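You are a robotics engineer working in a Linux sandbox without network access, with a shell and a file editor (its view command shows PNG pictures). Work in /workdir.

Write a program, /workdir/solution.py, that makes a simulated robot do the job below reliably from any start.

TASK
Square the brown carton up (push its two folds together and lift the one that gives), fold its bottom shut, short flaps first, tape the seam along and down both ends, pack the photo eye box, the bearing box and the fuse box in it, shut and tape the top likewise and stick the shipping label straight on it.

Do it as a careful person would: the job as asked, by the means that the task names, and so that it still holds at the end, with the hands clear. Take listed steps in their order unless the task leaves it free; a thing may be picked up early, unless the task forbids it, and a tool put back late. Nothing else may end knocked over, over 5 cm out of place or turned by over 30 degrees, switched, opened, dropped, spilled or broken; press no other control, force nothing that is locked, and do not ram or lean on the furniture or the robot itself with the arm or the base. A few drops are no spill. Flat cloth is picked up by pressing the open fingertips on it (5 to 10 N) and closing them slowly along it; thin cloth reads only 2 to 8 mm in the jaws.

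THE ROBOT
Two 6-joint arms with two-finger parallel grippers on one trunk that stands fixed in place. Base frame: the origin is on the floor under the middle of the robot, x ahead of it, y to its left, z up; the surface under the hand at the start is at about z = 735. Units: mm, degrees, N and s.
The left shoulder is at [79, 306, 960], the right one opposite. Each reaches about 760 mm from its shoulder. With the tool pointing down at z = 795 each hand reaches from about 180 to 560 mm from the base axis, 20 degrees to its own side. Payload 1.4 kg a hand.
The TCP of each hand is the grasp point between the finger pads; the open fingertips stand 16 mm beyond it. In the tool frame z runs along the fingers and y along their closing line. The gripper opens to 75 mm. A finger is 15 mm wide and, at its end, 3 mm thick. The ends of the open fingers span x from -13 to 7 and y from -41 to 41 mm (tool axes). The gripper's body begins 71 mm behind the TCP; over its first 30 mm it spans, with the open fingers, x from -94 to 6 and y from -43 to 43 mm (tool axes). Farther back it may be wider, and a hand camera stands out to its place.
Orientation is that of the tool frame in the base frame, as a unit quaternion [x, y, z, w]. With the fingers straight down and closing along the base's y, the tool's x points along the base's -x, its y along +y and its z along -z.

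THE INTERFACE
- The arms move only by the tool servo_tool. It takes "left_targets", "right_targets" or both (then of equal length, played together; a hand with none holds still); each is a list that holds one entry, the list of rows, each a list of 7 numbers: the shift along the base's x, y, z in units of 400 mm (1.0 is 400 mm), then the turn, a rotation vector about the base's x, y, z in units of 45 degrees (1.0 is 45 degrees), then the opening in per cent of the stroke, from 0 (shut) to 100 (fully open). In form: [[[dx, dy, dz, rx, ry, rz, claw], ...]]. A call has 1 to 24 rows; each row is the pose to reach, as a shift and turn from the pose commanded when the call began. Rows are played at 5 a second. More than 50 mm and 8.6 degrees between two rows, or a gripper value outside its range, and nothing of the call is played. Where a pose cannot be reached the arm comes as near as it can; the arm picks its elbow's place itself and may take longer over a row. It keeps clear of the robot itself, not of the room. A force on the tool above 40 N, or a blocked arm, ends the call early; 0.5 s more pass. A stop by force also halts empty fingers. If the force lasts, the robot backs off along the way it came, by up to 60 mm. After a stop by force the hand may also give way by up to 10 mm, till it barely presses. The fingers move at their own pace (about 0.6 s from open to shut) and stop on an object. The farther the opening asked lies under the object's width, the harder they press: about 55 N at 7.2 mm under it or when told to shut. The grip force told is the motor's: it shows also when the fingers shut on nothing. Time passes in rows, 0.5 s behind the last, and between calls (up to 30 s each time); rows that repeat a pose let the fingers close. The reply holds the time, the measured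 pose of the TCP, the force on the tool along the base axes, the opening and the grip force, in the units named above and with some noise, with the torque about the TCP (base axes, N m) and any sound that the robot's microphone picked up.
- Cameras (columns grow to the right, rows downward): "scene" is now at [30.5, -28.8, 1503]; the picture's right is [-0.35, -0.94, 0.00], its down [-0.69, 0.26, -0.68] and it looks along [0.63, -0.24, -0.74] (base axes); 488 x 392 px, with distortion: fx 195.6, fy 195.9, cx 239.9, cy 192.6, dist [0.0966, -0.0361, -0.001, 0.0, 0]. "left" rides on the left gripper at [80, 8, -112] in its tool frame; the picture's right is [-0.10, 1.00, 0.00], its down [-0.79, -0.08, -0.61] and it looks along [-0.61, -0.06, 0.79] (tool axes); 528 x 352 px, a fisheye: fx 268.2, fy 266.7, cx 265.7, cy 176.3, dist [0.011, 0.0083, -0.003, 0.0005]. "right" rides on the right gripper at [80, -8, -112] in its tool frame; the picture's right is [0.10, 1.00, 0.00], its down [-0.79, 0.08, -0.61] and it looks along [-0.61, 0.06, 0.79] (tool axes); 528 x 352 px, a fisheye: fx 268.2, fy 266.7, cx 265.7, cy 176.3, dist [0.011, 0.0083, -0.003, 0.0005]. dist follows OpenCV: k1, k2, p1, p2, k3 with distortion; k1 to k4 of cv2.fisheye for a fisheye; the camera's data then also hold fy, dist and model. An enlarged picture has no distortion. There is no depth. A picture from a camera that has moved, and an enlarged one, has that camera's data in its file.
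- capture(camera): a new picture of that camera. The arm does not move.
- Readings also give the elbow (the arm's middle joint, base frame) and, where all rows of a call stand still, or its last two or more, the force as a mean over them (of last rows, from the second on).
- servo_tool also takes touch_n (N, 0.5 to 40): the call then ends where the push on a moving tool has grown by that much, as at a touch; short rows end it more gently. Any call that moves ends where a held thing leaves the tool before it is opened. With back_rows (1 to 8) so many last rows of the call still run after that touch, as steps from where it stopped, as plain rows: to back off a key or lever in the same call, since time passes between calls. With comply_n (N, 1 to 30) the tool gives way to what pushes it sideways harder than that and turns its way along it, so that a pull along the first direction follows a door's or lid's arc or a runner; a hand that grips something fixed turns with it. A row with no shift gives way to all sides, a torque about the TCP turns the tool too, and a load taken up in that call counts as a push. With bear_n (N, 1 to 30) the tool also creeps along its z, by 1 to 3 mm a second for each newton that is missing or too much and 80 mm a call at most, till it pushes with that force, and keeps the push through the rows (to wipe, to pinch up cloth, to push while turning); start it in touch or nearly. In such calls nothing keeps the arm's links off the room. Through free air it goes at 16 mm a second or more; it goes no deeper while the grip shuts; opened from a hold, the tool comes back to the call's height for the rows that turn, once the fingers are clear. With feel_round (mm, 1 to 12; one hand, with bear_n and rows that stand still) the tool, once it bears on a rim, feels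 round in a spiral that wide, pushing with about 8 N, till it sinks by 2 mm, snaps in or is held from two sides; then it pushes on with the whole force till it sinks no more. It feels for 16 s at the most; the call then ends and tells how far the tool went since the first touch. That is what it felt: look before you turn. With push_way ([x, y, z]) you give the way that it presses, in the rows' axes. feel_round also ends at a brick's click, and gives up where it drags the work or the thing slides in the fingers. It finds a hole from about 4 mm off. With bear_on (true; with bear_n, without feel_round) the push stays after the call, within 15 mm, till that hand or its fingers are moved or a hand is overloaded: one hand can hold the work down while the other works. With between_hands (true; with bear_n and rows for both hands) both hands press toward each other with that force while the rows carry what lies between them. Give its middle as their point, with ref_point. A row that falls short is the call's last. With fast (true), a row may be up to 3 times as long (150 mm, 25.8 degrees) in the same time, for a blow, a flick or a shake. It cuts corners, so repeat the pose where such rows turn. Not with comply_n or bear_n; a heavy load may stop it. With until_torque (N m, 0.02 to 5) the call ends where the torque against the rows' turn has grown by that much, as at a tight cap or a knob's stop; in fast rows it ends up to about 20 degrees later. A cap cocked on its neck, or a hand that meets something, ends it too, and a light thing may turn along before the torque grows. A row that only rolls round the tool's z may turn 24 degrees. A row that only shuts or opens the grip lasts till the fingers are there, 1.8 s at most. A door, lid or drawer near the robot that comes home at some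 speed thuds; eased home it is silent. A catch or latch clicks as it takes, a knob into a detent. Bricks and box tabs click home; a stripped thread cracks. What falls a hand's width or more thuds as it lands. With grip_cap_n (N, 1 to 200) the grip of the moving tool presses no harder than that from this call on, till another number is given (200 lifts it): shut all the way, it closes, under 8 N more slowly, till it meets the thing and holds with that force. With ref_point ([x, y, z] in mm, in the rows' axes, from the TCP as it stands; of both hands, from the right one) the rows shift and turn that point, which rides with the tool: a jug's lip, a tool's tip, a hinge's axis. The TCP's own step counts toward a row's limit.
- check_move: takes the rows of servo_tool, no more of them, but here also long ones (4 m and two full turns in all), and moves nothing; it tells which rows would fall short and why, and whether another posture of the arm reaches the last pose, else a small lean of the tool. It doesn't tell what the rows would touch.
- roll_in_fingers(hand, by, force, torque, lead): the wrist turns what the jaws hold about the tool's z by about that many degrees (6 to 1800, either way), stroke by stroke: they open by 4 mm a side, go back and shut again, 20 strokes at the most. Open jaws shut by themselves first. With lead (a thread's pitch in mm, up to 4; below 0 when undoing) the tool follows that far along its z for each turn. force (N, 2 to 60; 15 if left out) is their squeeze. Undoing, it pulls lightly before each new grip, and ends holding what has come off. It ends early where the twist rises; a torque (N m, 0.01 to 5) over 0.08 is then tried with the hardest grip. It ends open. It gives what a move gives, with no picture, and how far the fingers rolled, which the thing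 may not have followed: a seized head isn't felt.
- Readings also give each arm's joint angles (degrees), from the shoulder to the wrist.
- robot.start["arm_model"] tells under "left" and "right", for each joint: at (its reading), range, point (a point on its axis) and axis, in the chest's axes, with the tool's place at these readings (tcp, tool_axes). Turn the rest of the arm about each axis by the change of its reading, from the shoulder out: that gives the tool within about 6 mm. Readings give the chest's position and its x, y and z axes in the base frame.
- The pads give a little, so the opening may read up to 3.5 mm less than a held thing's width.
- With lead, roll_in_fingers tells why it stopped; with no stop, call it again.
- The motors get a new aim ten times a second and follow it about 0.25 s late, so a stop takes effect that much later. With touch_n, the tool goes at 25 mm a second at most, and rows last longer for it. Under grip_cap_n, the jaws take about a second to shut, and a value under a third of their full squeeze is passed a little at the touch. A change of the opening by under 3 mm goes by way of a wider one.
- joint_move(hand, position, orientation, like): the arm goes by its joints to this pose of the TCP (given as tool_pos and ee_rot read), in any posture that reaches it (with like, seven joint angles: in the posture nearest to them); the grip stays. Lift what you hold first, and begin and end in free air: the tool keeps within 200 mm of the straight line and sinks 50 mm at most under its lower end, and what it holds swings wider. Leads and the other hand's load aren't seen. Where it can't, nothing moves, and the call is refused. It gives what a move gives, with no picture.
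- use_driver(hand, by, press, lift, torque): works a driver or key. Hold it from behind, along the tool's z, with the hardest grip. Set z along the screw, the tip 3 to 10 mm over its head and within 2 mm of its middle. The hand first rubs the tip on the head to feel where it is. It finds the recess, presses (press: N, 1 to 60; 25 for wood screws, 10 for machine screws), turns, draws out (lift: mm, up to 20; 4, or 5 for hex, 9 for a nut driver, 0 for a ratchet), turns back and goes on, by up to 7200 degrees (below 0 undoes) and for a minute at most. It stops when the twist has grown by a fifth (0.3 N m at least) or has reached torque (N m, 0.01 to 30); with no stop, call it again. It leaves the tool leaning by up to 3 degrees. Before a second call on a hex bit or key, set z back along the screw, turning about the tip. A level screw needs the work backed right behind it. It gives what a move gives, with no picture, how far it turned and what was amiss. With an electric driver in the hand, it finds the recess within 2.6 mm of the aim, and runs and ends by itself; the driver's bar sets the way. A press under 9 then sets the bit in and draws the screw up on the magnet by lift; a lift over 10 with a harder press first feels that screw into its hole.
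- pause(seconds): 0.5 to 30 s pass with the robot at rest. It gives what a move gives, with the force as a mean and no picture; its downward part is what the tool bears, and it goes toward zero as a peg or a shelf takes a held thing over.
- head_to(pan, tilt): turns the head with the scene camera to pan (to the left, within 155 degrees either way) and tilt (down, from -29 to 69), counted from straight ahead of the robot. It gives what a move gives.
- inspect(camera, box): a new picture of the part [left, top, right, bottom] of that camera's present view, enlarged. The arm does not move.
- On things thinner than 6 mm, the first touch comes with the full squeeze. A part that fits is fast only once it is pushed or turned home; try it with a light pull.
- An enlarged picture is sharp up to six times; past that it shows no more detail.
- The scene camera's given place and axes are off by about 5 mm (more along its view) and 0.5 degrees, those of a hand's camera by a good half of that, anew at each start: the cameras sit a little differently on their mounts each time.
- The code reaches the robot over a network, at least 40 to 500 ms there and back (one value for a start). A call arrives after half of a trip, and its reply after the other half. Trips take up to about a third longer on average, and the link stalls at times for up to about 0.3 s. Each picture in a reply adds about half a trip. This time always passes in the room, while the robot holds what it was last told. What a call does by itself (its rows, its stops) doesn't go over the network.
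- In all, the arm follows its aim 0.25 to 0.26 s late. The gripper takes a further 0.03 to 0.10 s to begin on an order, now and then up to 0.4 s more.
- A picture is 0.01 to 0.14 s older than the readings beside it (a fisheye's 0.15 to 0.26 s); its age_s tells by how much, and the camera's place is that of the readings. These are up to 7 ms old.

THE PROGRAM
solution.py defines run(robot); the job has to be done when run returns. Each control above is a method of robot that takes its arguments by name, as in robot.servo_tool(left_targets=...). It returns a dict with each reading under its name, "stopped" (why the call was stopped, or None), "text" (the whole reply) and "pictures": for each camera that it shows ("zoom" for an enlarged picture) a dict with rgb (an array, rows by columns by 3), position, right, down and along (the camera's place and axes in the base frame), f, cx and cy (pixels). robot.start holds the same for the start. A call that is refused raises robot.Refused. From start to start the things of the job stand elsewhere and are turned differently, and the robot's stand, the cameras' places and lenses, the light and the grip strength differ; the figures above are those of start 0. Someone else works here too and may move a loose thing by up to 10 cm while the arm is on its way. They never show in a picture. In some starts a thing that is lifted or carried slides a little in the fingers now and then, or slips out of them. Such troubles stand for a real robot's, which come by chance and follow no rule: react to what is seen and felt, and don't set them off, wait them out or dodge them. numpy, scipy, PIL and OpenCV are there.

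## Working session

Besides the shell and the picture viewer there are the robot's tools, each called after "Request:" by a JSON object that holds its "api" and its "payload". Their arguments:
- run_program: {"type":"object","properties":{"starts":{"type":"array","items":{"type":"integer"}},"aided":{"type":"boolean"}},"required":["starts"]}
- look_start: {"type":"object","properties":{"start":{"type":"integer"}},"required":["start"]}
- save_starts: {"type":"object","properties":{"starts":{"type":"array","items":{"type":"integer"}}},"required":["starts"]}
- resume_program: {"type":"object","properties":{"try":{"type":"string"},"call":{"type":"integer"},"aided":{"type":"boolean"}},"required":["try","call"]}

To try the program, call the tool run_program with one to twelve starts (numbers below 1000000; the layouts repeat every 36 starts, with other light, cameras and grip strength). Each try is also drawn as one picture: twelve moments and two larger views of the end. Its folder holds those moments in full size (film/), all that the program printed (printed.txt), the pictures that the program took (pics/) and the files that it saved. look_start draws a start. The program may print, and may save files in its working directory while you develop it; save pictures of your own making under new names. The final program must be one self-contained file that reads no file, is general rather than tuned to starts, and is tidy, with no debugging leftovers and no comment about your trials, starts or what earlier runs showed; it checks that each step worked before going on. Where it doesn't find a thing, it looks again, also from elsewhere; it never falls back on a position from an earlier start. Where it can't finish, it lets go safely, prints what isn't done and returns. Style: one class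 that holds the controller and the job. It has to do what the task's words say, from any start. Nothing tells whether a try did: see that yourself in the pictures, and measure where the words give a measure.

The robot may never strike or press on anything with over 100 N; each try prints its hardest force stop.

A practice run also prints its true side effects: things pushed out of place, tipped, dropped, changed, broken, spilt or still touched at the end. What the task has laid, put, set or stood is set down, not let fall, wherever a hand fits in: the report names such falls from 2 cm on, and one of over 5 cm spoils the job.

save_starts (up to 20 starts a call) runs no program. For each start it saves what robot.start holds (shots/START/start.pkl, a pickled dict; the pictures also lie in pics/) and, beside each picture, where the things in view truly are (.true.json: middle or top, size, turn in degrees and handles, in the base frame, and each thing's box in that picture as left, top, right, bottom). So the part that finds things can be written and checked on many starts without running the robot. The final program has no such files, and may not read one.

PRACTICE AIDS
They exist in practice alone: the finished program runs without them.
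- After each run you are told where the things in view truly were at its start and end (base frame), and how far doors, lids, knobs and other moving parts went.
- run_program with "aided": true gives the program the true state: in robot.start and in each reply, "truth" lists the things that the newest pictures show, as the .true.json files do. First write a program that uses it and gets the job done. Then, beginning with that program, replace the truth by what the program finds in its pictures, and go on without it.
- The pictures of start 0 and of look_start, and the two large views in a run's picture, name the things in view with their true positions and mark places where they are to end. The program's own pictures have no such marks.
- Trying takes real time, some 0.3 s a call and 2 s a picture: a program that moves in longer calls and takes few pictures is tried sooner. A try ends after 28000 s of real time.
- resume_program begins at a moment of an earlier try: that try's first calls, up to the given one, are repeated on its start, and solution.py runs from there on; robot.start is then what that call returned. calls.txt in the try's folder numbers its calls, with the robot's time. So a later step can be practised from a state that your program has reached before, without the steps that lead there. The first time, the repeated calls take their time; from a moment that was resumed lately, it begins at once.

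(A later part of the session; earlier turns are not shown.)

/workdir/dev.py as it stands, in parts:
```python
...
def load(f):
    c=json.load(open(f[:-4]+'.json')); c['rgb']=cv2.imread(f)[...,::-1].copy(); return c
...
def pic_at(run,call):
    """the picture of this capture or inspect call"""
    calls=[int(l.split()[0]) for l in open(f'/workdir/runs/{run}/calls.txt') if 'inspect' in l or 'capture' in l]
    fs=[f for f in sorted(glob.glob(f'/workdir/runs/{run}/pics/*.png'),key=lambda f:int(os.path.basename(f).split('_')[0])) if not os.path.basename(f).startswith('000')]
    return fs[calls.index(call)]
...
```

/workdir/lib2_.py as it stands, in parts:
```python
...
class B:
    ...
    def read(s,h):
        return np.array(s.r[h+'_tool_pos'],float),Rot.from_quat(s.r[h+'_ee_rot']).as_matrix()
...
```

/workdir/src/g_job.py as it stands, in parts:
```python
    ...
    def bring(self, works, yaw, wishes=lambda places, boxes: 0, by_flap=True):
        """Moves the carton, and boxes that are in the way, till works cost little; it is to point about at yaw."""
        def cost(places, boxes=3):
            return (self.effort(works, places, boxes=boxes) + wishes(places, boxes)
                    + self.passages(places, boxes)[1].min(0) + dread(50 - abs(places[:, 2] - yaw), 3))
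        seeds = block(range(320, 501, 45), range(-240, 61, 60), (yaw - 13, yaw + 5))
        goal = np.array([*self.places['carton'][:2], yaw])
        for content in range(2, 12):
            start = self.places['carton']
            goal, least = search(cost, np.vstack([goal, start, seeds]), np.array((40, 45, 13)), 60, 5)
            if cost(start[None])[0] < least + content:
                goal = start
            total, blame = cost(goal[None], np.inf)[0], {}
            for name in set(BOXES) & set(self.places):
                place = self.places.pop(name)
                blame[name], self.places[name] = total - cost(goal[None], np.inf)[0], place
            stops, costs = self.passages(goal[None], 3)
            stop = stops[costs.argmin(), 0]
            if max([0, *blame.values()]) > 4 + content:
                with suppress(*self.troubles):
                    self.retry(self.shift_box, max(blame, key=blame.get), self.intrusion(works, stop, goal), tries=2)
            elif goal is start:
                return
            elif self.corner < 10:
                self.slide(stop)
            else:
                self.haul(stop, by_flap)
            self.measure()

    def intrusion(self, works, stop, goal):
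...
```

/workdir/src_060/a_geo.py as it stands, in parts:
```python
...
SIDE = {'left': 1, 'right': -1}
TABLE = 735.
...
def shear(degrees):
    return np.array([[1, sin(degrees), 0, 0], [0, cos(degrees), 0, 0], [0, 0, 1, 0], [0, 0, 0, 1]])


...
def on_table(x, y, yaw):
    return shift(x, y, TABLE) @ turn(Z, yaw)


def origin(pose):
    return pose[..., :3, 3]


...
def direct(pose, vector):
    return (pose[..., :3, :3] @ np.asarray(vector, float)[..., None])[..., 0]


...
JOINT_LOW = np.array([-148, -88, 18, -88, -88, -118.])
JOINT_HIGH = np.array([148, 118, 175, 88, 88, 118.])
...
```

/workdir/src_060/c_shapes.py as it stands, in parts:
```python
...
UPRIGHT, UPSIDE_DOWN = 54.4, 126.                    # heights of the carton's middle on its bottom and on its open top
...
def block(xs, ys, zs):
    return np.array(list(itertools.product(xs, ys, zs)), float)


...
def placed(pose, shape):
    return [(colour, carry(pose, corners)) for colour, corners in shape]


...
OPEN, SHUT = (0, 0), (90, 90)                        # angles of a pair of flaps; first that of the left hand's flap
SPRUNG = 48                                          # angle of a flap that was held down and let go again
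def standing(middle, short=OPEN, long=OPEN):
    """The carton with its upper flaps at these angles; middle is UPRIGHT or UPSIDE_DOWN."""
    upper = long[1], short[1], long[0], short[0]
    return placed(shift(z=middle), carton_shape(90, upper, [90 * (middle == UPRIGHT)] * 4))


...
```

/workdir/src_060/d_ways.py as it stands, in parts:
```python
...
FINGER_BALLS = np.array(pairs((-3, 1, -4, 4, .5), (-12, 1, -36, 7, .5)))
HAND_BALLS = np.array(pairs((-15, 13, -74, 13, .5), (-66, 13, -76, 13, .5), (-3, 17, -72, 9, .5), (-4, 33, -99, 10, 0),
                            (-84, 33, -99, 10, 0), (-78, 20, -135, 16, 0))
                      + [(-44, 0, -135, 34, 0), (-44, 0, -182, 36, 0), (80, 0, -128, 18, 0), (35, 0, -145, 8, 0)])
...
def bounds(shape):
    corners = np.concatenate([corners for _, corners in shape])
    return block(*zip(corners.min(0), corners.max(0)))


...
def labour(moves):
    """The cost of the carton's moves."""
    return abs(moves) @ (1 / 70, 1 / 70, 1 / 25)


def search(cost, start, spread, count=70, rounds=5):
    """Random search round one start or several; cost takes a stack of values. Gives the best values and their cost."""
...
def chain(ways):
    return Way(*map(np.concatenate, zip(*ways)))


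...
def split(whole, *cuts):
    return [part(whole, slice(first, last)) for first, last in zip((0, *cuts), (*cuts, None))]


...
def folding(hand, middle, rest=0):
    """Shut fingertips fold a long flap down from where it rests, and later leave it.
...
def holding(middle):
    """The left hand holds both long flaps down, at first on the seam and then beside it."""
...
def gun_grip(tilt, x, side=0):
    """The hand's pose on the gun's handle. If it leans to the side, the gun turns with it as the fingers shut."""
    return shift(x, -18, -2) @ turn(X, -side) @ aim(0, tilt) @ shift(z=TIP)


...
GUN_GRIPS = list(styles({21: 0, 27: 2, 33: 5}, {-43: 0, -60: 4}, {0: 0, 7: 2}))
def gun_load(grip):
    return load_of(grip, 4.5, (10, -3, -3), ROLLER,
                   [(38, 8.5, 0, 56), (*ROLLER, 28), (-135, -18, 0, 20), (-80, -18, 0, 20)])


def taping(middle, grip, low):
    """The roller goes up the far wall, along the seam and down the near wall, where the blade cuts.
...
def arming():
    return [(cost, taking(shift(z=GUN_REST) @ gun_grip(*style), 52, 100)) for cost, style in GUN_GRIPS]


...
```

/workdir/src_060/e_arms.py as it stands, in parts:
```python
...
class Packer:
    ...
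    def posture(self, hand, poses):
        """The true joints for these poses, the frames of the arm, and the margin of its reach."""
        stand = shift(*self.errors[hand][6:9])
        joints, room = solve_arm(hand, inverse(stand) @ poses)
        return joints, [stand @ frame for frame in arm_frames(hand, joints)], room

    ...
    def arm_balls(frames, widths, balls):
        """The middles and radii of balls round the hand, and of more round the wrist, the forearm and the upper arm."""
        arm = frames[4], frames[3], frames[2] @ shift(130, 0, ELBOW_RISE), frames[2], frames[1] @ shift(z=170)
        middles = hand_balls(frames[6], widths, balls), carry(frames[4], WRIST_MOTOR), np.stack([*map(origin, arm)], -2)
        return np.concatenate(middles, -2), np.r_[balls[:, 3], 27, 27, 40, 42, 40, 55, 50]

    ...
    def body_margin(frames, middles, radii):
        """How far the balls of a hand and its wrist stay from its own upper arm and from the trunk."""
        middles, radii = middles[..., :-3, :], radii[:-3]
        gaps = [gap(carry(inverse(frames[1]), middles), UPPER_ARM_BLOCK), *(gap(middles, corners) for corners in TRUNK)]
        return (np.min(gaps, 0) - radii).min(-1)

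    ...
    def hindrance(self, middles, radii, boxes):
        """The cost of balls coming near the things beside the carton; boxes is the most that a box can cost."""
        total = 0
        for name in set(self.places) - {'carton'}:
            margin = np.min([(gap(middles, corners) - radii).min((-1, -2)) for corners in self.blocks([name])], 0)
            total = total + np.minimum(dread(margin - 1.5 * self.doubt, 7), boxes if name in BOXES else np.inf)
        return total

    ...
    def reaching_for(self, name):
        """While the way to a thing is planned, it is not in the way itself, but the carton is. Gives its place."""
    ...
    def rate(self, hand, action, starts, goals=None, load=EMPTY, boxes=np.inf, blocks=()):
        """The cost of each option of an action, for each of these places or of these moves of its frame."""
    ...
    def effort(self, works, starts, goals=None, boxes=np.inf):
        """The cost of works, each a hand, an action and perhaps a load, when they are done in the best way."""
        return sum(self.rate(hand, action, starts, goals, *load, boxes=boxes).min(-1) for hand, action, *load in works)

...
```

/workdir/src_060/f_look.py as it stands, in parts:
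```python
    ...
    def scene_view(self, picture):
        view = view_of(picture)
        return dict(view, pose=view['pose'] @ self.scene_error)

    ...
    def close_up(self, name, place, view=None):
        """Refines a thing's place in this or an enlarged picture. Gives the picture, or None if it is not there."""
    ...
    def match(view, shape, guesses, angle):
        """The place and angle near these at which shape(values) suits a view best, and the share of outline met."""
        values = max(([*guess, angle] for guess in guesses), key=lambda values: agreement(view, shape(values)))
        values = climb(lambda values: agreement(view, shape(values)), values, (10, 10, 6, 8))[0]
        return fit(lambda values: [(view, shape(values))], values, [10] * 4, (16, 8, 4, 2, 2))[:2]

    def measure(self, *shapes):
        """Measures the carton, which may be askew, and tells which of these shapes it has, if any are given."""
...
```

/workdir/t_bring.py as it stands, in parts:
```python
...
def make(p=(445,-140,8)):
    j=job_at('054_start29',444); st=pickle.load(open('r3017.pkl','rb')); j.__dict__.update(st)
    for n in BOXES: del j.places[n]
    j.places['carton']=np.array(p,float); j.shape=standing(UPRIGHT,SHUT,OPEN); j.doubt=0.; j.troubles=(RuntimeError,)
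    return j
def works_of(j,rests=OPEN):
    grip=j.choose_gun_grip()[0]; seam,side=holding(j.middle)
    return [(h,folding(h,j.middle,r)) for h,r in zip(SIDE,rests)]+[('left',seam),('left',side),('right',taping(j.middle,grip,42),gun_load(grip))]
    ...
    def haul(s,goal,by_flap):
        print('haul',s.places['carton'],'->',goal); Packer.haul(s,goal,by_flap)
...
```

```bash
cd /workdir && cat > t_b2.py <<'E'
from t_bring import *
j=make(); w=works_of(j); hand,action,load=w[-1]
def parts(p):
    ways=chain(action[0][1]); st=on_table(*p); poses=st@ways.poses
    joints,frames,room=j.posture(hand,poses)
    orders,lag=j.orders(hand,joints,frames,direct(st,ways.forces),load)
    lim=np.minimum(orders-JOINT_LOW,JOINT_HIGH-orders)
    mid,rad=j.arm_balls(frames,ways.widths,np.vstack([FINGER_BALLS,load.balls,HAND_BALLS]))
    bm=j.body_margin(frames,mid,rad)
    k=np.unravel_index(lim.argmin(),lim.shape)
    print(p,'cost %.0f'%j.effort([w[-1]],np.array(p,float)),'room %.1f@%d'%(room.min(),room.argmin()),joints[room.argmin()],'lim %.1f'%lim.min(),k,'lag %.0f'%lag.max(),'hind %.1f'%j.hindrance(mid,rad,np.inf),'body %.0f@%d'%(bm.min(),bm.argmin()))
for p in ((438,-130,9.5),(426.9,-135.9,5.8),(424.6,-110.9,7.2),(420,-120,10),(400,-100,12),(380,-100,12),(400,-140,0),(410,-80,12),(420,-90,10)): parts(p)
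for p in ((426.9,-135.9,5.8),(435.1,-132.1,8.6),(438,-130,9.5)):
    j.places['carton']=np.array(p)
    def sq(m,g,*a,**k): print(p,'  squeeze',g); raise KeyError
    def dr(h,n,ph,w,g): print(p,'  drag',h,g); raise KeyError
    j.squeeze,j.drag=sq,dr
    try: j.bring(w,10)
    except KeyError: pass
E
python t_b2.py; grep -n "^def urged" -A12 src/d_ways.py; grep -n "^def tipping" -A30 src/d_ways.py
python - <<'E'
import re,glob,numpy as np
np.set_printoptions(precision=0,suppress=True)
rows=[]
for f in glob.glob('/workdir/runs/05[467]_start*/log.txt'):
    L=open(f).read().split('\n'); step=0
    for i,l in enumerate(L):
        m=re.search(r'==== (\d+)',l)
        if m: step=int(m[1])
        if ' haul ' in l:
            kind=L[i+1].split()[3]
            m=re.findall(r'\[([^\]]*)\]',L[i+1])
            if len(m)<2: continue
            a,g=(np.array(x.split(),float) for x in m[:2])
            n=next((x for x in L[i+1:i+30] if 'measure:' in x),None)
            if not n: continue
            b=np.array(re.search(r'\[([^\]]*)\]',n)[1].split(),float)
            rows.append((step,kind,np.hypot(*(g-a)[:2]),g-a,b-g))
for r in sorted(rows,key=lambda r:(r[0]>11,r[1],r[2])):
    if r[2]<45: print(r[0],r[1],r[3],r[4])
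E
```

```text
(438, -130, 9.5) cost 261 room -9.2@0 [ 2.5 70.6 13.8 94.3 70.3 70.1] lim -21.5 (np.int64(6), np.int64(3)) lag 34 hind 0.0 body -3@25
(426.9, -135.9, 5.8) cost 33 room 4.6@0 [ 1.  59.  35.4 78.3 70.2 76.5] lim -1.2 (np.int64(6), np.int64(3)) lag 35 hind 0.0 body 5@30
(424.6, -110.9, 7.2) cost 8 room 6.3@0 [ 4.1 57.1 39.2 71.5 69.8 81.6] lim 5.4 (np.int64(6), np.int64(3)) lag 35 hind 0.0 body 10@30
(420, -120, 10) cost 162 room -4.7@0 [ 3.8 69.9 13.8 92.7 70.3 72.6] lim -10.0 (np.int64(6), np.int64(3)) lag 34 hind 0.0 body -1@25
(400, -100, 12) cost 34 room 7.4@0 [ 6.8 55.9 41.2 76.5 70.2 75.5] lim -0.0 (np.int64(6), np.int64(3)) lag 34 hind 0.0 body -1@30
(380, -100, 12) cost 91 room 11.3@30 [ -8.2  -7.6 163.7  40.7  75.5  22.7] lim 5.0 (np.int64(27), np.int64(4)) lag 33 hind 0.0 body -13@30
(400, -140, 0) cost 196 room -6.3@30 [ -4.5 -40.4 181.3   0.5  72.1  80.1] lim -3.1 (np.int64(30), np.int64(2)) lag 33 hind 0.0 body -32@30
(410, -80, 12) cost 9 room 5.0@0 [ 8.9 58.5 36.5 72.9 69.9 81.6] lim 4.3 (np.int64(6), np.int64(3)) lag 35 hind 0.0 body 11@30
(420, -90, 10) cost 11 room 4.2@0 [ 7.2 59.6 34.4 73.1 69.8 82.3] lim 4.3 (np.int64(6), np.int64(3)) lag 36 hind 0.0 body 10@30
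(426.9, -135.9, 5.8)   squeeze [ 434.6 -144.6    2.5]
(435.1, -132.1, 8.6)   squeeze [ 424.6 -110.9    7.2]
(438, -130, 9.5)   squeeze [ 424.6 -110.9    7.2]
125:def urged(whole, force):
126-    """A way with a force against friction added where it takes a thing along."""
127-    steps = np.diff(origin(whole.poses), axis=0) * (np.diff(whole.shares) > 0)[:, None]
128-    return whole._replace(forces=whole.forces + force * np.vstack([0 * Z, steps / (length(steps)[:, None] + 1e-9)]))
129-
130-
131-def against(hold, other):
132-    """A hand stays where its way ends, and holds the carton against the other hand's way."""
133-    return way(hold.poses[-1], hold.widths[-1], hold.forces[-1] - .8 * other.forces * (X + Y))
134-
135-
136-def sided(hand, whole):
137-    """A way that is given for the left side, on this hand's side."""
250:def tipping(hand, frame, half, before, after, quarters=1):
251-    """Open fingertips squeeze the carton, take it along and tip it away from the robot, by a quarter turn or none.
252-
253-    half is its half width between the hands, before and after are the heights of its middle.
254-    """
255-    angles = np.linspace(0, 90, 13)
256-    heights = 9 + before * cos(angles) + after * sin(angles) if quarters else before + 0 * angles
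257-    out, up, angle, push = columns((45, before + 45, 15, 0), (18, before, 0, 0), (2, before, 0, 0), (1, before, 0, 7),
258-                                   *((1, height, .92 * a, 7) for a, height in zip(angles, heights)),
259-                                   (1, after, 83, 7), (1, after, 83, 0),
260-                                   (30, after + 5, 70, 0), (50, after + 70, 55, 0))
261-    forces = vectors(0, -push, .7 * quarters * (push > 0))
262-    shares = np.r_[[0] * 4, angles / 90, [1] * 4]
263-    action = []
264-    for cost, (cone, first, roll) in styles({34: 0, 44: 1, 54: 4}, dict.fromkeys((30, 15, 45, 60, 0), 0),
265-                                            {90: 0, -90: 0}):
266-        poses = shift(0, half + out, up) @ turn(Y, first + (angle if quarters else 45)) @ aim(cone - 90, 90, roll)
267-        action.append((cost, split(moved(frame, sided(hand, way(poses, 48, forces, shares))), 2, 4, 18)))
268-    return action
269-
270-
271-# The quarter turns: the frame, the half width between the hands, and the heights of the carton's middle.
272-STAND_UP = ACROSS, CARTON_LENGTH / 2 + BOARD, CARTON_WIDTH / 2 + BOARD, UPSIDE_DOWN
273-LAY_ON_END = shift(), CARTON_WIDTH / 2 + BOARD, UPSIDE_DOWN, CARTON_LENGTH / 2 + BOARD
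274-SET_UPRIGHT = shift(), CARTON_WIDTH / 2 + BOARD, CARTON_LENGTH / 2 + BOARD, UPRIGHT
275-
276-
277-def shoving(quarters, middle):
278-    """The motion that only takes the standing carton along, by the walls that face the hands when it is turned so."""
279-    return turn(Z, 90 * quarters), (CARTON_WIDTH, CARTON_LENGTH)[quarters % 2] / 2 + BOARD, middle, middle, 0
280-
5 drag [  0.  10. -36.] [ 9. 11.  2.]
6 drag [  5. -12. 100.] [-5. -4. -2.]
6 drag [ 13.  -8. -76.] [6. 1. 0.]
6 drag [20. 13. 60.] [ -4. -13.  -1.]
5 drag [24.  1. 27.] [ -0. -15.  -1.]
6 drag [ 24.   2. -66.] [7. 3. 0.]
6 drag [ 26.  -8. -82.] [11.  1.  1.]
6 drag [ 13.  24. -61.] [12.  2.  0.]
6 drag [-26.  15. -64.] [11.  1. -0.]
6 drag [ -8. -29.  67.] [ -5. -11.  -0.]
6 drag [-30.   3. 102.] [-6. -1. -1.]
6 drag [ -4. -31.  67.] [ -9. -10.  -1.]
6 drag [ 32.  -8. -78.] [8. 2. 0.]
6 drag [ 34. -13. -62.] [10.  1.  0.]
6 drag [-18.  37. -69.] [6. 4. 0.]
6 drag [-33. -28.  55.] [-9. -9. -2.]
6 drag [  0.  44. -78.] [8. 2. 0.]
9 squeeze [-0. -0. 22.] [ 1. -3. -0.]
6 squeeze [-1. -4. -2.] [ 2. -0.  0.]
6 squeeze [-3. -3. -0.] [ 2. -1.  0.]
6 squeeze [-5. -1. -1.] [ 2. -1. -0.]
9 squeeze [-8. -0. 20.] [ 4. -1.  0.]
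6 squeeze [-6. -5. -1.] [ 1. -1. -0.]
6 squeeze [-8. -1. -1.] [ 2. -1.  0.]
6 squeeze [ 9. -3.  1.] [ 4.  0. -0.]
6 squeeze [-7. -8. -2.] [ 2. -1. -0.]
6 squeeze [-11.  -1.   0.] [ 2. -0.  0.]
6 squeeze [10.  5.  1.] [ 2. -1. -1.]
6 squeeze [11.  4.  1.] [ 3. -2.  0.]
6 squeeze [-12.  -2.  -0.] [ 2. -2. -0.]
9 squeeze [-13.   2.  21.] [ 2. -4. -0.]
6 squeeze [9. 9. 2.] [ 2. -2. -1.]
6 squeeze [-15.  -1.   0.] [ 2. -1. -1.]
9 squeeze [ 8. 13. 23.] [ 3. -1. -0.]
6 squeeze [ -1. -16.  28.] [ 2. -6. -0.]
6 squeeze [ 9. 13.  1.] [ 3. -2. -0.]
6 squeeze [13. 10.  1.] [ 2. -0. -0.]
6 squeeze [-13. -12.  24.] [ 4. -6.  2.]
9 squeeze [ -5. -18.   1.] [ 2. -2. -0.]
9 squeeze [-11.  15.  11.] [ 3. -1.  1.]
9 squeeze [-19.   1.  14.] [ 2. -1.  0.]
6 squeeze [  1.  20. -19.] [ 2.  0. -2.]
6 squeeze [-19.  10.   2.] [ 3. -1. -1.]
5 squeeze [ -9.  20. -28.] [31. 60. 50.]
9 squeeze [14. 28. 28.] [ 4. -2. -0.]
6 squeeze [-24.  23.   3.] [ 2. -4. -0.]
6 squeeze [-4. 35. 27.] [ 3. -4.  0.]
9 squeeze [ 1. 36. 31.] [ 2. -4. -0.]
9 squeeze [ 4. 39. 28.] [ 4. -7.  2.]
12 drag [-0. -0. 41.] [-0. -6. -3.]
12 drag [-0.  0. 50.] [ 2. -2. -2.]
12 drag [-0. -0. 50.] [ 2.  6. -2.]
12 drag [ 0. -0. 48.] [ 0. -7. -3.]
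12 drag [ 0.  0. 51.] [ 2.  8. -2.]
12 drag [ 1.  0. 37.] [ 1. -3. -2.]
12 drag [ 1. -1. 35.] [ 3. -3. -2.]
12 drag [-1.  0. 71.] [ 4. -2. -3.]
12 drag [ 0.  1. 40.] [ 2. -4. -3.]
12 drag [ 0. -1. 54.] [-0. -5. -3.]
12 drag [-1.  1. 41.] [ 2. -5. -3.]
12 drag [ 2.  0. 64.] [ 6. -5. -2.]
12 drag [ 1. -2. 48.] [ 3.  9. -2.]
12 drag [ 2. -0. 52.] [ 0. -9. -3.]
12 drag [ 2. -1. 51.] [ 2. -3. -2.]
12 drag [-3. -0. 54.] [-0. -5. -2.]
12 drag [-3. -2. 56.] [-2. 10. -1.]
12 drag [ 3. -0. 38.] [ 4. -7. -3.]
12 drag [ 4.  0. 40.] [ 0. -6. -2.]
13 drag [  3.   3. -87.] [ 3. -3.  1.]
13 drag [  0.   5. -82.] [-4. -0.  2.]
12 drag [ 0. -5. 62.] [-2.  8. -2.]
12 drag [ 6. -0. 53.] [-1. -6. -4.]
12 drag [ 6. -1. 74.] [-1.  6. -2.]
13 drag [  0.   7. -82.] [ 6. -3.  1.]
12 drag [10.  0. 51.] [ 4. -3. -3.]
13 drag [ -6.  -8. -61.] [ 6. -5.  1.]
12 drag [11. -1. 63.] [ 1. -7. -2.]
12 drag [11.  0. 59.] [ 3. -4. -3.]
12 drag [12.  0. 67.] [-1. -7. -2.]
12 drag [12.  0. 44.] [ 3. -8. -3.]
12 drag [  3. -12.  74.] [ 1.  8. -2.]
12 drag [14.  1. 51.] [ 1. -5. -3.]
12 drag [15. -0. 56.] [ 4. -5. -2.]
12 drag [  4. -14.  68.] [ 3. -9. -2.]
13 drag [  0.  16. -81.] [2. 0. 2.]
13 drag [  7. -14. -42.] [ 2. -5.  2.]
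12 drag [ -6. -15.  45.] [ 0. -3. -3.]
13 drag [ 17.  -2. -39.] [-8.  2.  2.]
13 drag [ -9. -15. -60.] [ 3. -2.  1.]
13 drag [ -1.  20. -40.] [-7.  5.  2.]
12 drag [-10. -18.  44.] [ 2. -7. -3.]
13 drag [ 10. -19. -46.] [ 1. -3.  1.]
13 drag [-17. -14. -41.] [ 4. -1.  1.]
13 drag [-23.  -5. -87.] [ 5. -6.  1.]
13 drag [  3.  24. -39.] [-9.  2.  2.]
12 drag [-25.   1.  47.] [-1. -3. -2.]
13 drag [ 25.  -6. -58.] [ 4. -5.  1.]
12 drag [ 16. -26.  68.] [ 3. -4. -2.]
13 drag [ 23. -23. -50.] [ 4. -3.  1.]
13 drag [ 34.   0. -46.] [-9.  1.  2.]
13 drag [-23.  28. -36.] [5. 1. 1.]
13 drag [  4.  38. -39.] [-8.  4.  2.]
13 drag [ -7. -39. -53.] [ 4. -6.  2.]
13 drag [ 26. -33. -46.] [ 4. -4.  1.]
13 drag [ 38. -23. -53.] [ 2. -2.  1.]
13 squeeze [-0.  1. -1.] [2. 0. 0.]
13 squeeze [ 1.  1. -0.] [-0. -1.  0.]
13 squeeze [-2.  0. -1.] [ 1. -1.  0.]
13 squeeze [-2.  0. -0.] [2. 0. 0.]
13 squeeze [-2.  1. -1.] [ 2. -1.  0.]
13 squeeze [-2.  1. -0.] [ 2. -1.  0.]
13 squeeze [-1. -3. -2.] [2. 3. 0.]
13 squeeze [ 2. -2. -2.] [1. 0. 0.]
13 squeeze [ 1.  3. -1.] [ 0.  1. -0.]
13 squeeze [ 3. -2. -2.] [ 1. -2.  0.]
13 squeeze [-5. -2. -1.] [ 1. -1. -0.]
13 squeeze [-4.  4. -1.] [ 2. -2.  0.]
13 squeeze [-1.  6. -1.] [ 1. -2.  0.]
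13 squeeze [ 6. -2. -3.] [ 1. -1.  0.]
13 squeeze [-4.  4. -2.] [ 2. -1.  1.]
13 squeeze [-4.  5. -1.] [ 3. -3.  0.]
13 squeeze [-6.  4. -0.] [ 3. -2. -0.]
13 squeeze [-6.  3. -2.] [ 3. -1.  0.]
13 squeeze [ 4. -6. -4.] [ 3. -1.  0.]
13 squeeze [ 7.  6. -1.] [ 0. -2.  0.]
13 squeeze [-4.  8. -2.] [ 2. -2. -0.]
13 squeeze [ 7.  5. -2.] [ 1. -2.  0.]
13 squeeze [ 9.  7. -2.] [-0. -1.  1.]
13 squeeze [-2. 11.  0.] [ 3. -2. -0.]
13 squeeze [12.  3. -2.] [ 1. -2.  0.]
13 squeeze [  9. -10.  -3.] [ 2. -2.  0.]
13 squeeze [-3. 13.  1.] [ 2. -4. -1.]
13 squeeze [ 5. 16.  0.] [ 2. -1. -0.]
13 squeeze [-11.  13.   2.] [ 3. -4. -0.]
13 squeeze [-6. 23.  0.] [ 2. -3. -0.]
13 squeeze [-7. 28.  2.] [ 3. -5. -1.]
```

```bash
cd /workdir && grep -h "fit_arm" runs/054_start29/log.txt runs/057_start2033/log.txt runs/056_start2021/log.txt| cut -c1-150; cat > t_b3.py <<'E'
from t_bring import *
j=make()
j.close_up('tape gun',j.places['tape gun'],j.scene_view(load(pic_at('060_start3017',367)))); print(j.places['tape gun'])
with j.reaching_for('tape gun') as place: print(j.rate('right',arming(),place))
seam,side=holding(j.middle)
base=[(h,folding(h,j.middle,0)) for h in SIDE]+[('left',seam),('left',side)]
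P=np.array([(426.9,-135.9,5.8),(433,-130,8.6),(436,-128,9.4),(438,-130,9.5)])
for c,st in GUN_GRIPS:
    if st[2]: continue
    g=gun_grip(*st[:2]); t=('right',taping(j.middle,g,42),gun_load(g))
    print(st,j.effort([t],P),[round(float(j.effort([t],p))) for p in P])
g=gun_grip(21,-43); t=('right',taping(j.middle,g,42),gun_load(g))
for yaw in (3,6,9,12):
    print('yaw',yaw,'rows x 400..450, cols y -150..-60')
    G=block(range(400,451,10),range(-150,-59,10),[yaw]); print(j.effort([t],G).reshape(6,-1).round())
E
python t_b3.py; sed -n '/^def solve_arm/,/^def [a-z_]*(/p' src/a_geo.py | head -50
```

```text
  70  104    6 fit_arm: left 8 [ -0.1  -0.6  -0.3  -4.6  -0.5  -3.  -11.2   2.2   4.9   1.7  -1.   -3.7  -0.3   0.   -0.1]
  70  104    6 fit_arm: right 8 [-0.2 -0.7  0.2 -1.7  0.4 -0.6  2.6 -4.   0.2  0.8 -4.7  1.7 -0.5 -0.  -0.1]
 136  251   24 fit_arm: left 8 [ -0.1  -0.7  -0.4  -4.5  -0.4  -2.9 -11.    1.7   3.4   1.6  -0.5  -4.3  -0.3   0.   -0.1]
 136  251   25 fit_arm: right 8 [-0.2 -0.7  0.3 -1.8  0.4 -0.6  2.5 -4.2  1.   0.9 -5.1  2.  -0.5 -0.  -0.1]
  71  109    7 fit_arm: left 8 [-0.6 -0.5  0.1 -2.3  0.3  0.7 -6.2 -0.5  1.5  0.6  3.1  3.1  0.   0.3  0.2]
  71  109    7 fit_arm: right 8 [-0.7 -0.3  0.4  1.1  0.4 -0.9  4.5 -0.9  3.5  1.6 -0.6 -2.  -0.   0.3  0.1]
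 100  186   21 fit_arm: left 8 [-0.6 -0.5  0.1 -2.3  0.3  0.7 -6.2 -0.6  1.4  0.6  3.2  3.  -0.   0.3  0.2]
 100  186   21 fit_arm: right 8 [-0.7 -0.3  0.2  1.3  0.3 -1.1  5.  -0.5  0.9  1.7  0.1 -3.4 -0.1  0.2  0.2]
  70  111    7 fit_arm: left 8 [ 0.2 -0.3  0.   1.1 -0.6  0.7  3.5  0.2  1.5 -2.   3.  -2.1 -0.  -0.1  0.1]
  70  111    7 fit_arm: right 8 [ 0.5 -0.5  0.   0.5 -2.   2.7  1.  -1.2  0.5 -0.4  1.4 -3.4 -0.4  0.3  0.3]
  99  193   25 fit_arm: left 8 [ 0.2 -0.3 -0.1  1.2 -0.6  0.8  3.5 -0.1  0.5 -2.1  3.3 -2.6 -0.1 -0.1  0. ]
  99  193   25 fit_arm: right 8 [ 0.5 -0.5  0.   0.6 -2.   2.7  1.1 -1.1 -0.2 -0.3  1.6 -3.7 -0.5  0.3  0.3]
[ 510.  -611.2  -11.8]
[ 0.  2.  4.  6.  2.  4.  6.  8.  5.  7.  9. 11.]
(21, -43, 0) [ 32.8 224.9 243.6 260.7] [33, 225, 244, 261]
(21, -60, 0) [ 83.3 268.5 286.9 302.3] [83, 268, 287, 302]
(27, -43, 0) [ 23.2 152.2 182.5 194. ] [23, 152, 182, 194]
(27, -60, 0) [ 44.3 208.3 225.3 236.6] [44, 208, 225, 237]
(33, -43, 0) [ 25.4 124.9 152.2 158.6] [25, 125, 152, 159]
(33, -60, 0) [ 87.7 152.2 192.2 200.7] [88, 152, 192, 201]
yaw 3 rows x 400..450, cols y -150..-60
[[ 91.  95. 189. 187. 250. 289. 312. 320. 318. 306.]
 [ 91.  93. 169. 155. 213. 249. 269. 276. 273. 262.]
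 [ 32.  33. 132. 281. 172. 206. 224. 230. 227. 217.]
 [ 14.  10.  84. 204. 129. 160. 177. 183. 180. 171.]
 [ 34.   8.  36. 127. 204. 259. 129. 135. 133. 125.]
 [152.  36.  21.  55. 114. 153. 177. 189. 190. 184.]]
yaw 6 rows x 400..450, cols y -150..-60
[[165.  91.  91.  70. 192. 164. 217. 248. 263. 266.]
 [108.  50.  47.  49. 145. 124. 173. 203. 217. 220.]
 [130.  39.  16.  15.  89. 208. 128. 156. 169. 173.]
 [188. 101.  25.   7.  36. 126. 201. 250. 121. 125.]
 [240. 174. 152.  32.  20.  51. 109. 146. 167. 176.]
 [267. 226. 187. 152. 152. 152.  85.  66.  80.  89.]]
yaw 9 rows x 400..450, cols y -150..-60
[[168. 218. 100.  65.  63.  39. 162. 128. 171. 195.]
 [177. 238. 114.  33.  20.  19.  96. 210. 123. 147.]
 [367. 252. 205.  88.  20.   8.  36. 122. 191. 233.]
 [365. 304. 242. 176. 152.  32.  20.  46. 100. 133.]
 [369. 305. 254. 218. 184. 153. 152. 152. 152.  90.]
 [432. 394. 358. 323. 290. 259. 230. 205. 182. 163.]]
yaw 12 rows x 400..450, cols y -150..-60
[[448. 266. 132. 212.  98.  34.  24.  16. 103. 207.]
 [491. 423. 313. 247. 177.  81.  21.   9.  35. 115.]
 [503. 424. 364. 303. 240. 173. 152.  65.  23.  43.]
 [495. 434. 371. 307. 249. 219. 191. 165. 152. 152.]
 [490. 452. 419. 386. 355. 325. 298. 272. 249. 229.]
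 [590. 556. 523. 492. 461. 432. 405. 379. 358. 339.]]
def solve_arm(hand, pose):
    """The joints for a pose, and how far they are from their limits (negative: out of reach)."""
    wrist = origin(pose @ inverse(LAST_LINK)) - [60, 300 * SIDE[hand], 960]
    yaw = bearing(wrist[..., 0], wrist[..., 1])
    local = turn(Z, -yaw) @ pose @ turn(Y, -90)
    pitch = wrap(bearing(local[..., 0, 0], -local[..., 2, 0]) - 60) + 60
    swing = np.degrees(np.arcsin(np.clip(local[..., 1, 0], -1, 1)))
    rest = turn(Z, -swing) @ turn(Y, -pitch) @ local
    out = length(wrist[..., :2]) - 20 - WRIST * cos(pitch)
    up = wrist[..., 2] + WRIST * sin(pitch)
    a, b, c = UPPER_ARM, np.hypot(FOREARM, ELBOW_RISE), np.hypot(out, up)
    shoulder = bearing(up, out) - np.degrees(np.arccos(np.clip((a * a + c * c - b * b) / (2 * a * c), -1, 1)))
    elbow = bearing(FOREARM, ELBOW_RISE) + np.degrees(np.arccos(np.clip((c * c - a * a - b * b) / (2 * a * b), -1, 1)))
    roll = bearing(rest[..., 1, 1], rest[..., 2, 1])
    joints = np.stack([yaw, shoulder, elbow, pitch - shoulder - elbow + 90, swing, roll], -1)
    room = np.minimum(joints - JOINT_LOW, JOINT_HIGH - joints).min(-1)
    return joints, np.minimum(room, (a + b - c) / 2)


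def levers(frames):
```

```bash
cd /workdir && cat > t_b4.py <<'E'
from t_bring import *
j=make()
z=bounds(j.shape).mean(0)[2]+TABLE
for c in (364,376,385,394,403,412,421,457,493,504,513,522,531,540,549):
    v=j.scene_view(load(pic_at('060_start3017',c))); h,w=v['light'].shape
    o=origin(v['pose']); d=direct(v['pose'],np.array([((w-1)/2-v['cx'])/v['f'],((h-1)/2-v['cy'])/v['f'],1]))
    sh=j.shape if c<460 else standing(UPRIGHT,SHUT,(SPRUNG,SPRUNG))
    m=j.match(v,lambda x:placed(on_table(*x[:3])@shear(x[3]),sh),block((380,420,450),(-150,-120),(8,60)),0)
    print(c,'aimed',(o+d*(z-o[2])/d[2])[:2],'seen',m[0],round(m[1],2))
E
python t_b4.py
```

```text
364 aimed [ 368.3 -125.8] seen [ 364.7 -127.    64.3   -2.9] 0.88
376 aimed [ 436.3 -130.3] seen [ 426.9 -135.9    5.8   -3. ] 0.86
385 aimed [ 434.6 -121.8] seen [ 435.1 -132.1    8.6   -3.2] 0.83
394 aimed [ 434.6 -121.8] seen [ 437.7 -129.8    9.6   -3.2] 0.89
403 aimed [ 434.6 -121.8] seen [ 437.  -129.7    9.4   -3.3] 0.88
412 aimed [ 434.5 -121.8] seen [ 438.4 -130.     9.3   -3.2] 0.88
421 aimed [ 434.6 -121.8] seen [ 437.9 -130.     9.1   -3.2] 0.92
457 aimed [ 434.5 -121.8] seen [ 438.1 -130.     9.6   -2.9] 0.83
493 aimed [ 419.5 -121. ] seen [ 436.  -130.    10.    -3.9] 0.74
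504 aimed [ 432.5 -129.4] seen [ 443.3 -140.3    8.6   -4.2] 0.77
513 aimed [ 432.5 -129.4] seen [ 448.5 -138.5    9.5   -3.7] 0.79
522 aimed [ 432.2 -130.8] seen [ 444.4 -143.1    8.2   -4.1] 0.78
531 aimed [ 432.2 -130.8] seen [ 447.5 -141.6    9.4   -4.1] 0.74
540 aimed [ 432.1 -130.8] seen [ 448.5 -145.6   11.7   -4.2] 0.81
549 aimed [ 432.2 -130.8] seen [ 450.8 -139.4    9.7   -3.9] 0.75
```

```bash
cd /workdir && python - <<'E'
p='src/g_job.py'
s=open(p).read()
def sub(a,b):
    global s
    assert s.count(a)==1,a
    s=s.replace(a,b)
sub('''        """Moves the carton, and boxes that are in the way, till works cost little; it is to point about at yaw."""
''','''        """Moves the carton, and boxes that are in the way, till works cost little; it is to point about at yaw.

        Where a short move ends beside its aim, the next one makes up for that.
        """
''')
sub("        goal = np.array([*self.places['carton'][:2], yaw])\n","        goal, drift = np.array([*self.places['carton'][:2], yaw]), 0\n")
sub('''                self.haul(stop, by_flap)
            self.measure()
''','''                self.haul(stop - drift, by_flap)
            aimed = self.places['carton']
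            self.measure()
            miss = self.places['carton'] - aimed
            drift = miss * (labour(aimed - start) < 1 and labour(miss) < .5)
''')
open(p,'w').write(s)
E
cat > t_b5.py <<'E'
from t_bring import *
rng=np.random.default_rng(int(sys.argv[1]))
for bias,p in (((7,-7,2),(364.7,-127,64.3)),((9,-8,1),(438,-130,9.5)),((2,-2,0),(438,-130,9.5))):
    j=make(p); w=works_of(j); n=[]
    def sq(m,g,*a,**k): n.append('s'); j.places['carton']=g
    def dr(h,nm,ph,wd,g): n.append('d'); j.places['carton']=g
    def ms(): j.places['carton']=j.places['carton']+(bias if n[-1]=='s' else (-6,-5,-2))+rng.normal(size=3)*(1.5,1.5,.4)
    j.squeeze,j.drag,j.measure=sq,dr,ms
    j.bring(w,10); print(bias,''.join(n),j.places['carton'],'taping cost %.0f'%j.effort([w[-1]],j.places['carton']))
E
(python t_b5.py 1 > /tmp/o1 &  python t_b5.py 2 > /tmp/o2; wait); cat /tmp/o1 /tmp/o2; diff -r src src_060
```

```text
(7, -7, 2) ddd [ 436.8 -146.9    2.2] taping cost 7
(9, -8, 1) ss [ 424.4 -113.     6.6] taping cost 12
(2, -2, 0) s [ 427.5 -112.8    7.1] taping cost 8
(7, -7, 2) ddd [ 438.8 -148.     1.9] taping cost 7
(9, -8, 1) ss [ 426.3 -115.4    7.3] taping cost 11
(2, -2, 0) s [ 426.5 -112.     7. ] taping cost 8
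diff -r src/g_job.py src_060/g_job.py
243,246c243
<         """Moves the carton, and boxes that are in the way, till works cost little; it is to point about at yaw.
< 
<         Where a short move ends beside its aim, the next one makes up for that.
<         """
---
>         """Moves the carton, and boxes that are in the way, till works cost little; it is to point about at yaw."""
251c248
<         goal, drift = np.array([*self.places['carton'][:2], yaw]), 0
---
>         goal = np.array([*self.places['carton'][:2], yaw])
271,272c268
<                 self.haul(stop - drift, by_flap)
<             aimed = self.places['carton']
---
>                 self.haul(stop, by_flap)
274,275d269
<             miss = self.places['carton'] - aimed
<             drift = miss * (labour(aimed - start) < 1 and labour(miss) < .5)
```

```bash
cd /workdir && cat src/h_pack.py | sed -n 1,175p | grep -n "bring\|def " ; grep -n "self.bring(" src/*.py
```

```text
1:    def packing_options(self, name):
13:    def pick_costs(self, name, works):
25:        def cost(places):
30:    def wrist_costs(self, hand, action, places):
37:    def packing_efforts(self, options, places):
41:    def packing_costs(self, name, options, detour):
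47:        def cost(places):
53:    def place_for_packing(self, first, detour):
58:        self.bring([], 10, lambda places, _: sum(shares[name] * cost(places).min(1) for name, cost in costs.items()))
60:    def pack(self, name):
89:    def label_options(self):
97:    def lay_label(self):
99:        def holder(hand, stick):
103:        def option_costs(places):
107:        def wishes(places, _):
118:        self.bring([], 0, wishes, by_flap=False)
147:    def press_label(self):
160:    def steps(self):
161:        def shut(end):
src/g_job.py:322:                self.bring(self.both(squaring, 'right', FLAT) + self.both(tipping, *STAND_UP), -90,
src/g_job.py:379:            self.bring([(hand, action)], self.places['carton'][2])
src/g_job.py:391:        self.bring(works, -90)
src/g_job.py:446:        self.bring(works, 10, by_flap=not any(rests))
src/h_pack.py:58:        self.bring([], 10, lambda places, _: sum(shares[name] * cost(places).min(1) for name, cost in costs.items()))
src/h_pack.py:118:        self.bring([], 0, wishes, by_flap=False)
```

```bash
cd /workdir && sed -i 's/labour(miss) < .5)/labour(miss) < .6)/' src/g_job.py && ./mk.sh final && python -m py_compile solution.py && rm -rf src_061 && cp -r src src_061 && awk 'length>120' solution.py | wc -l
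```

```text
0
```

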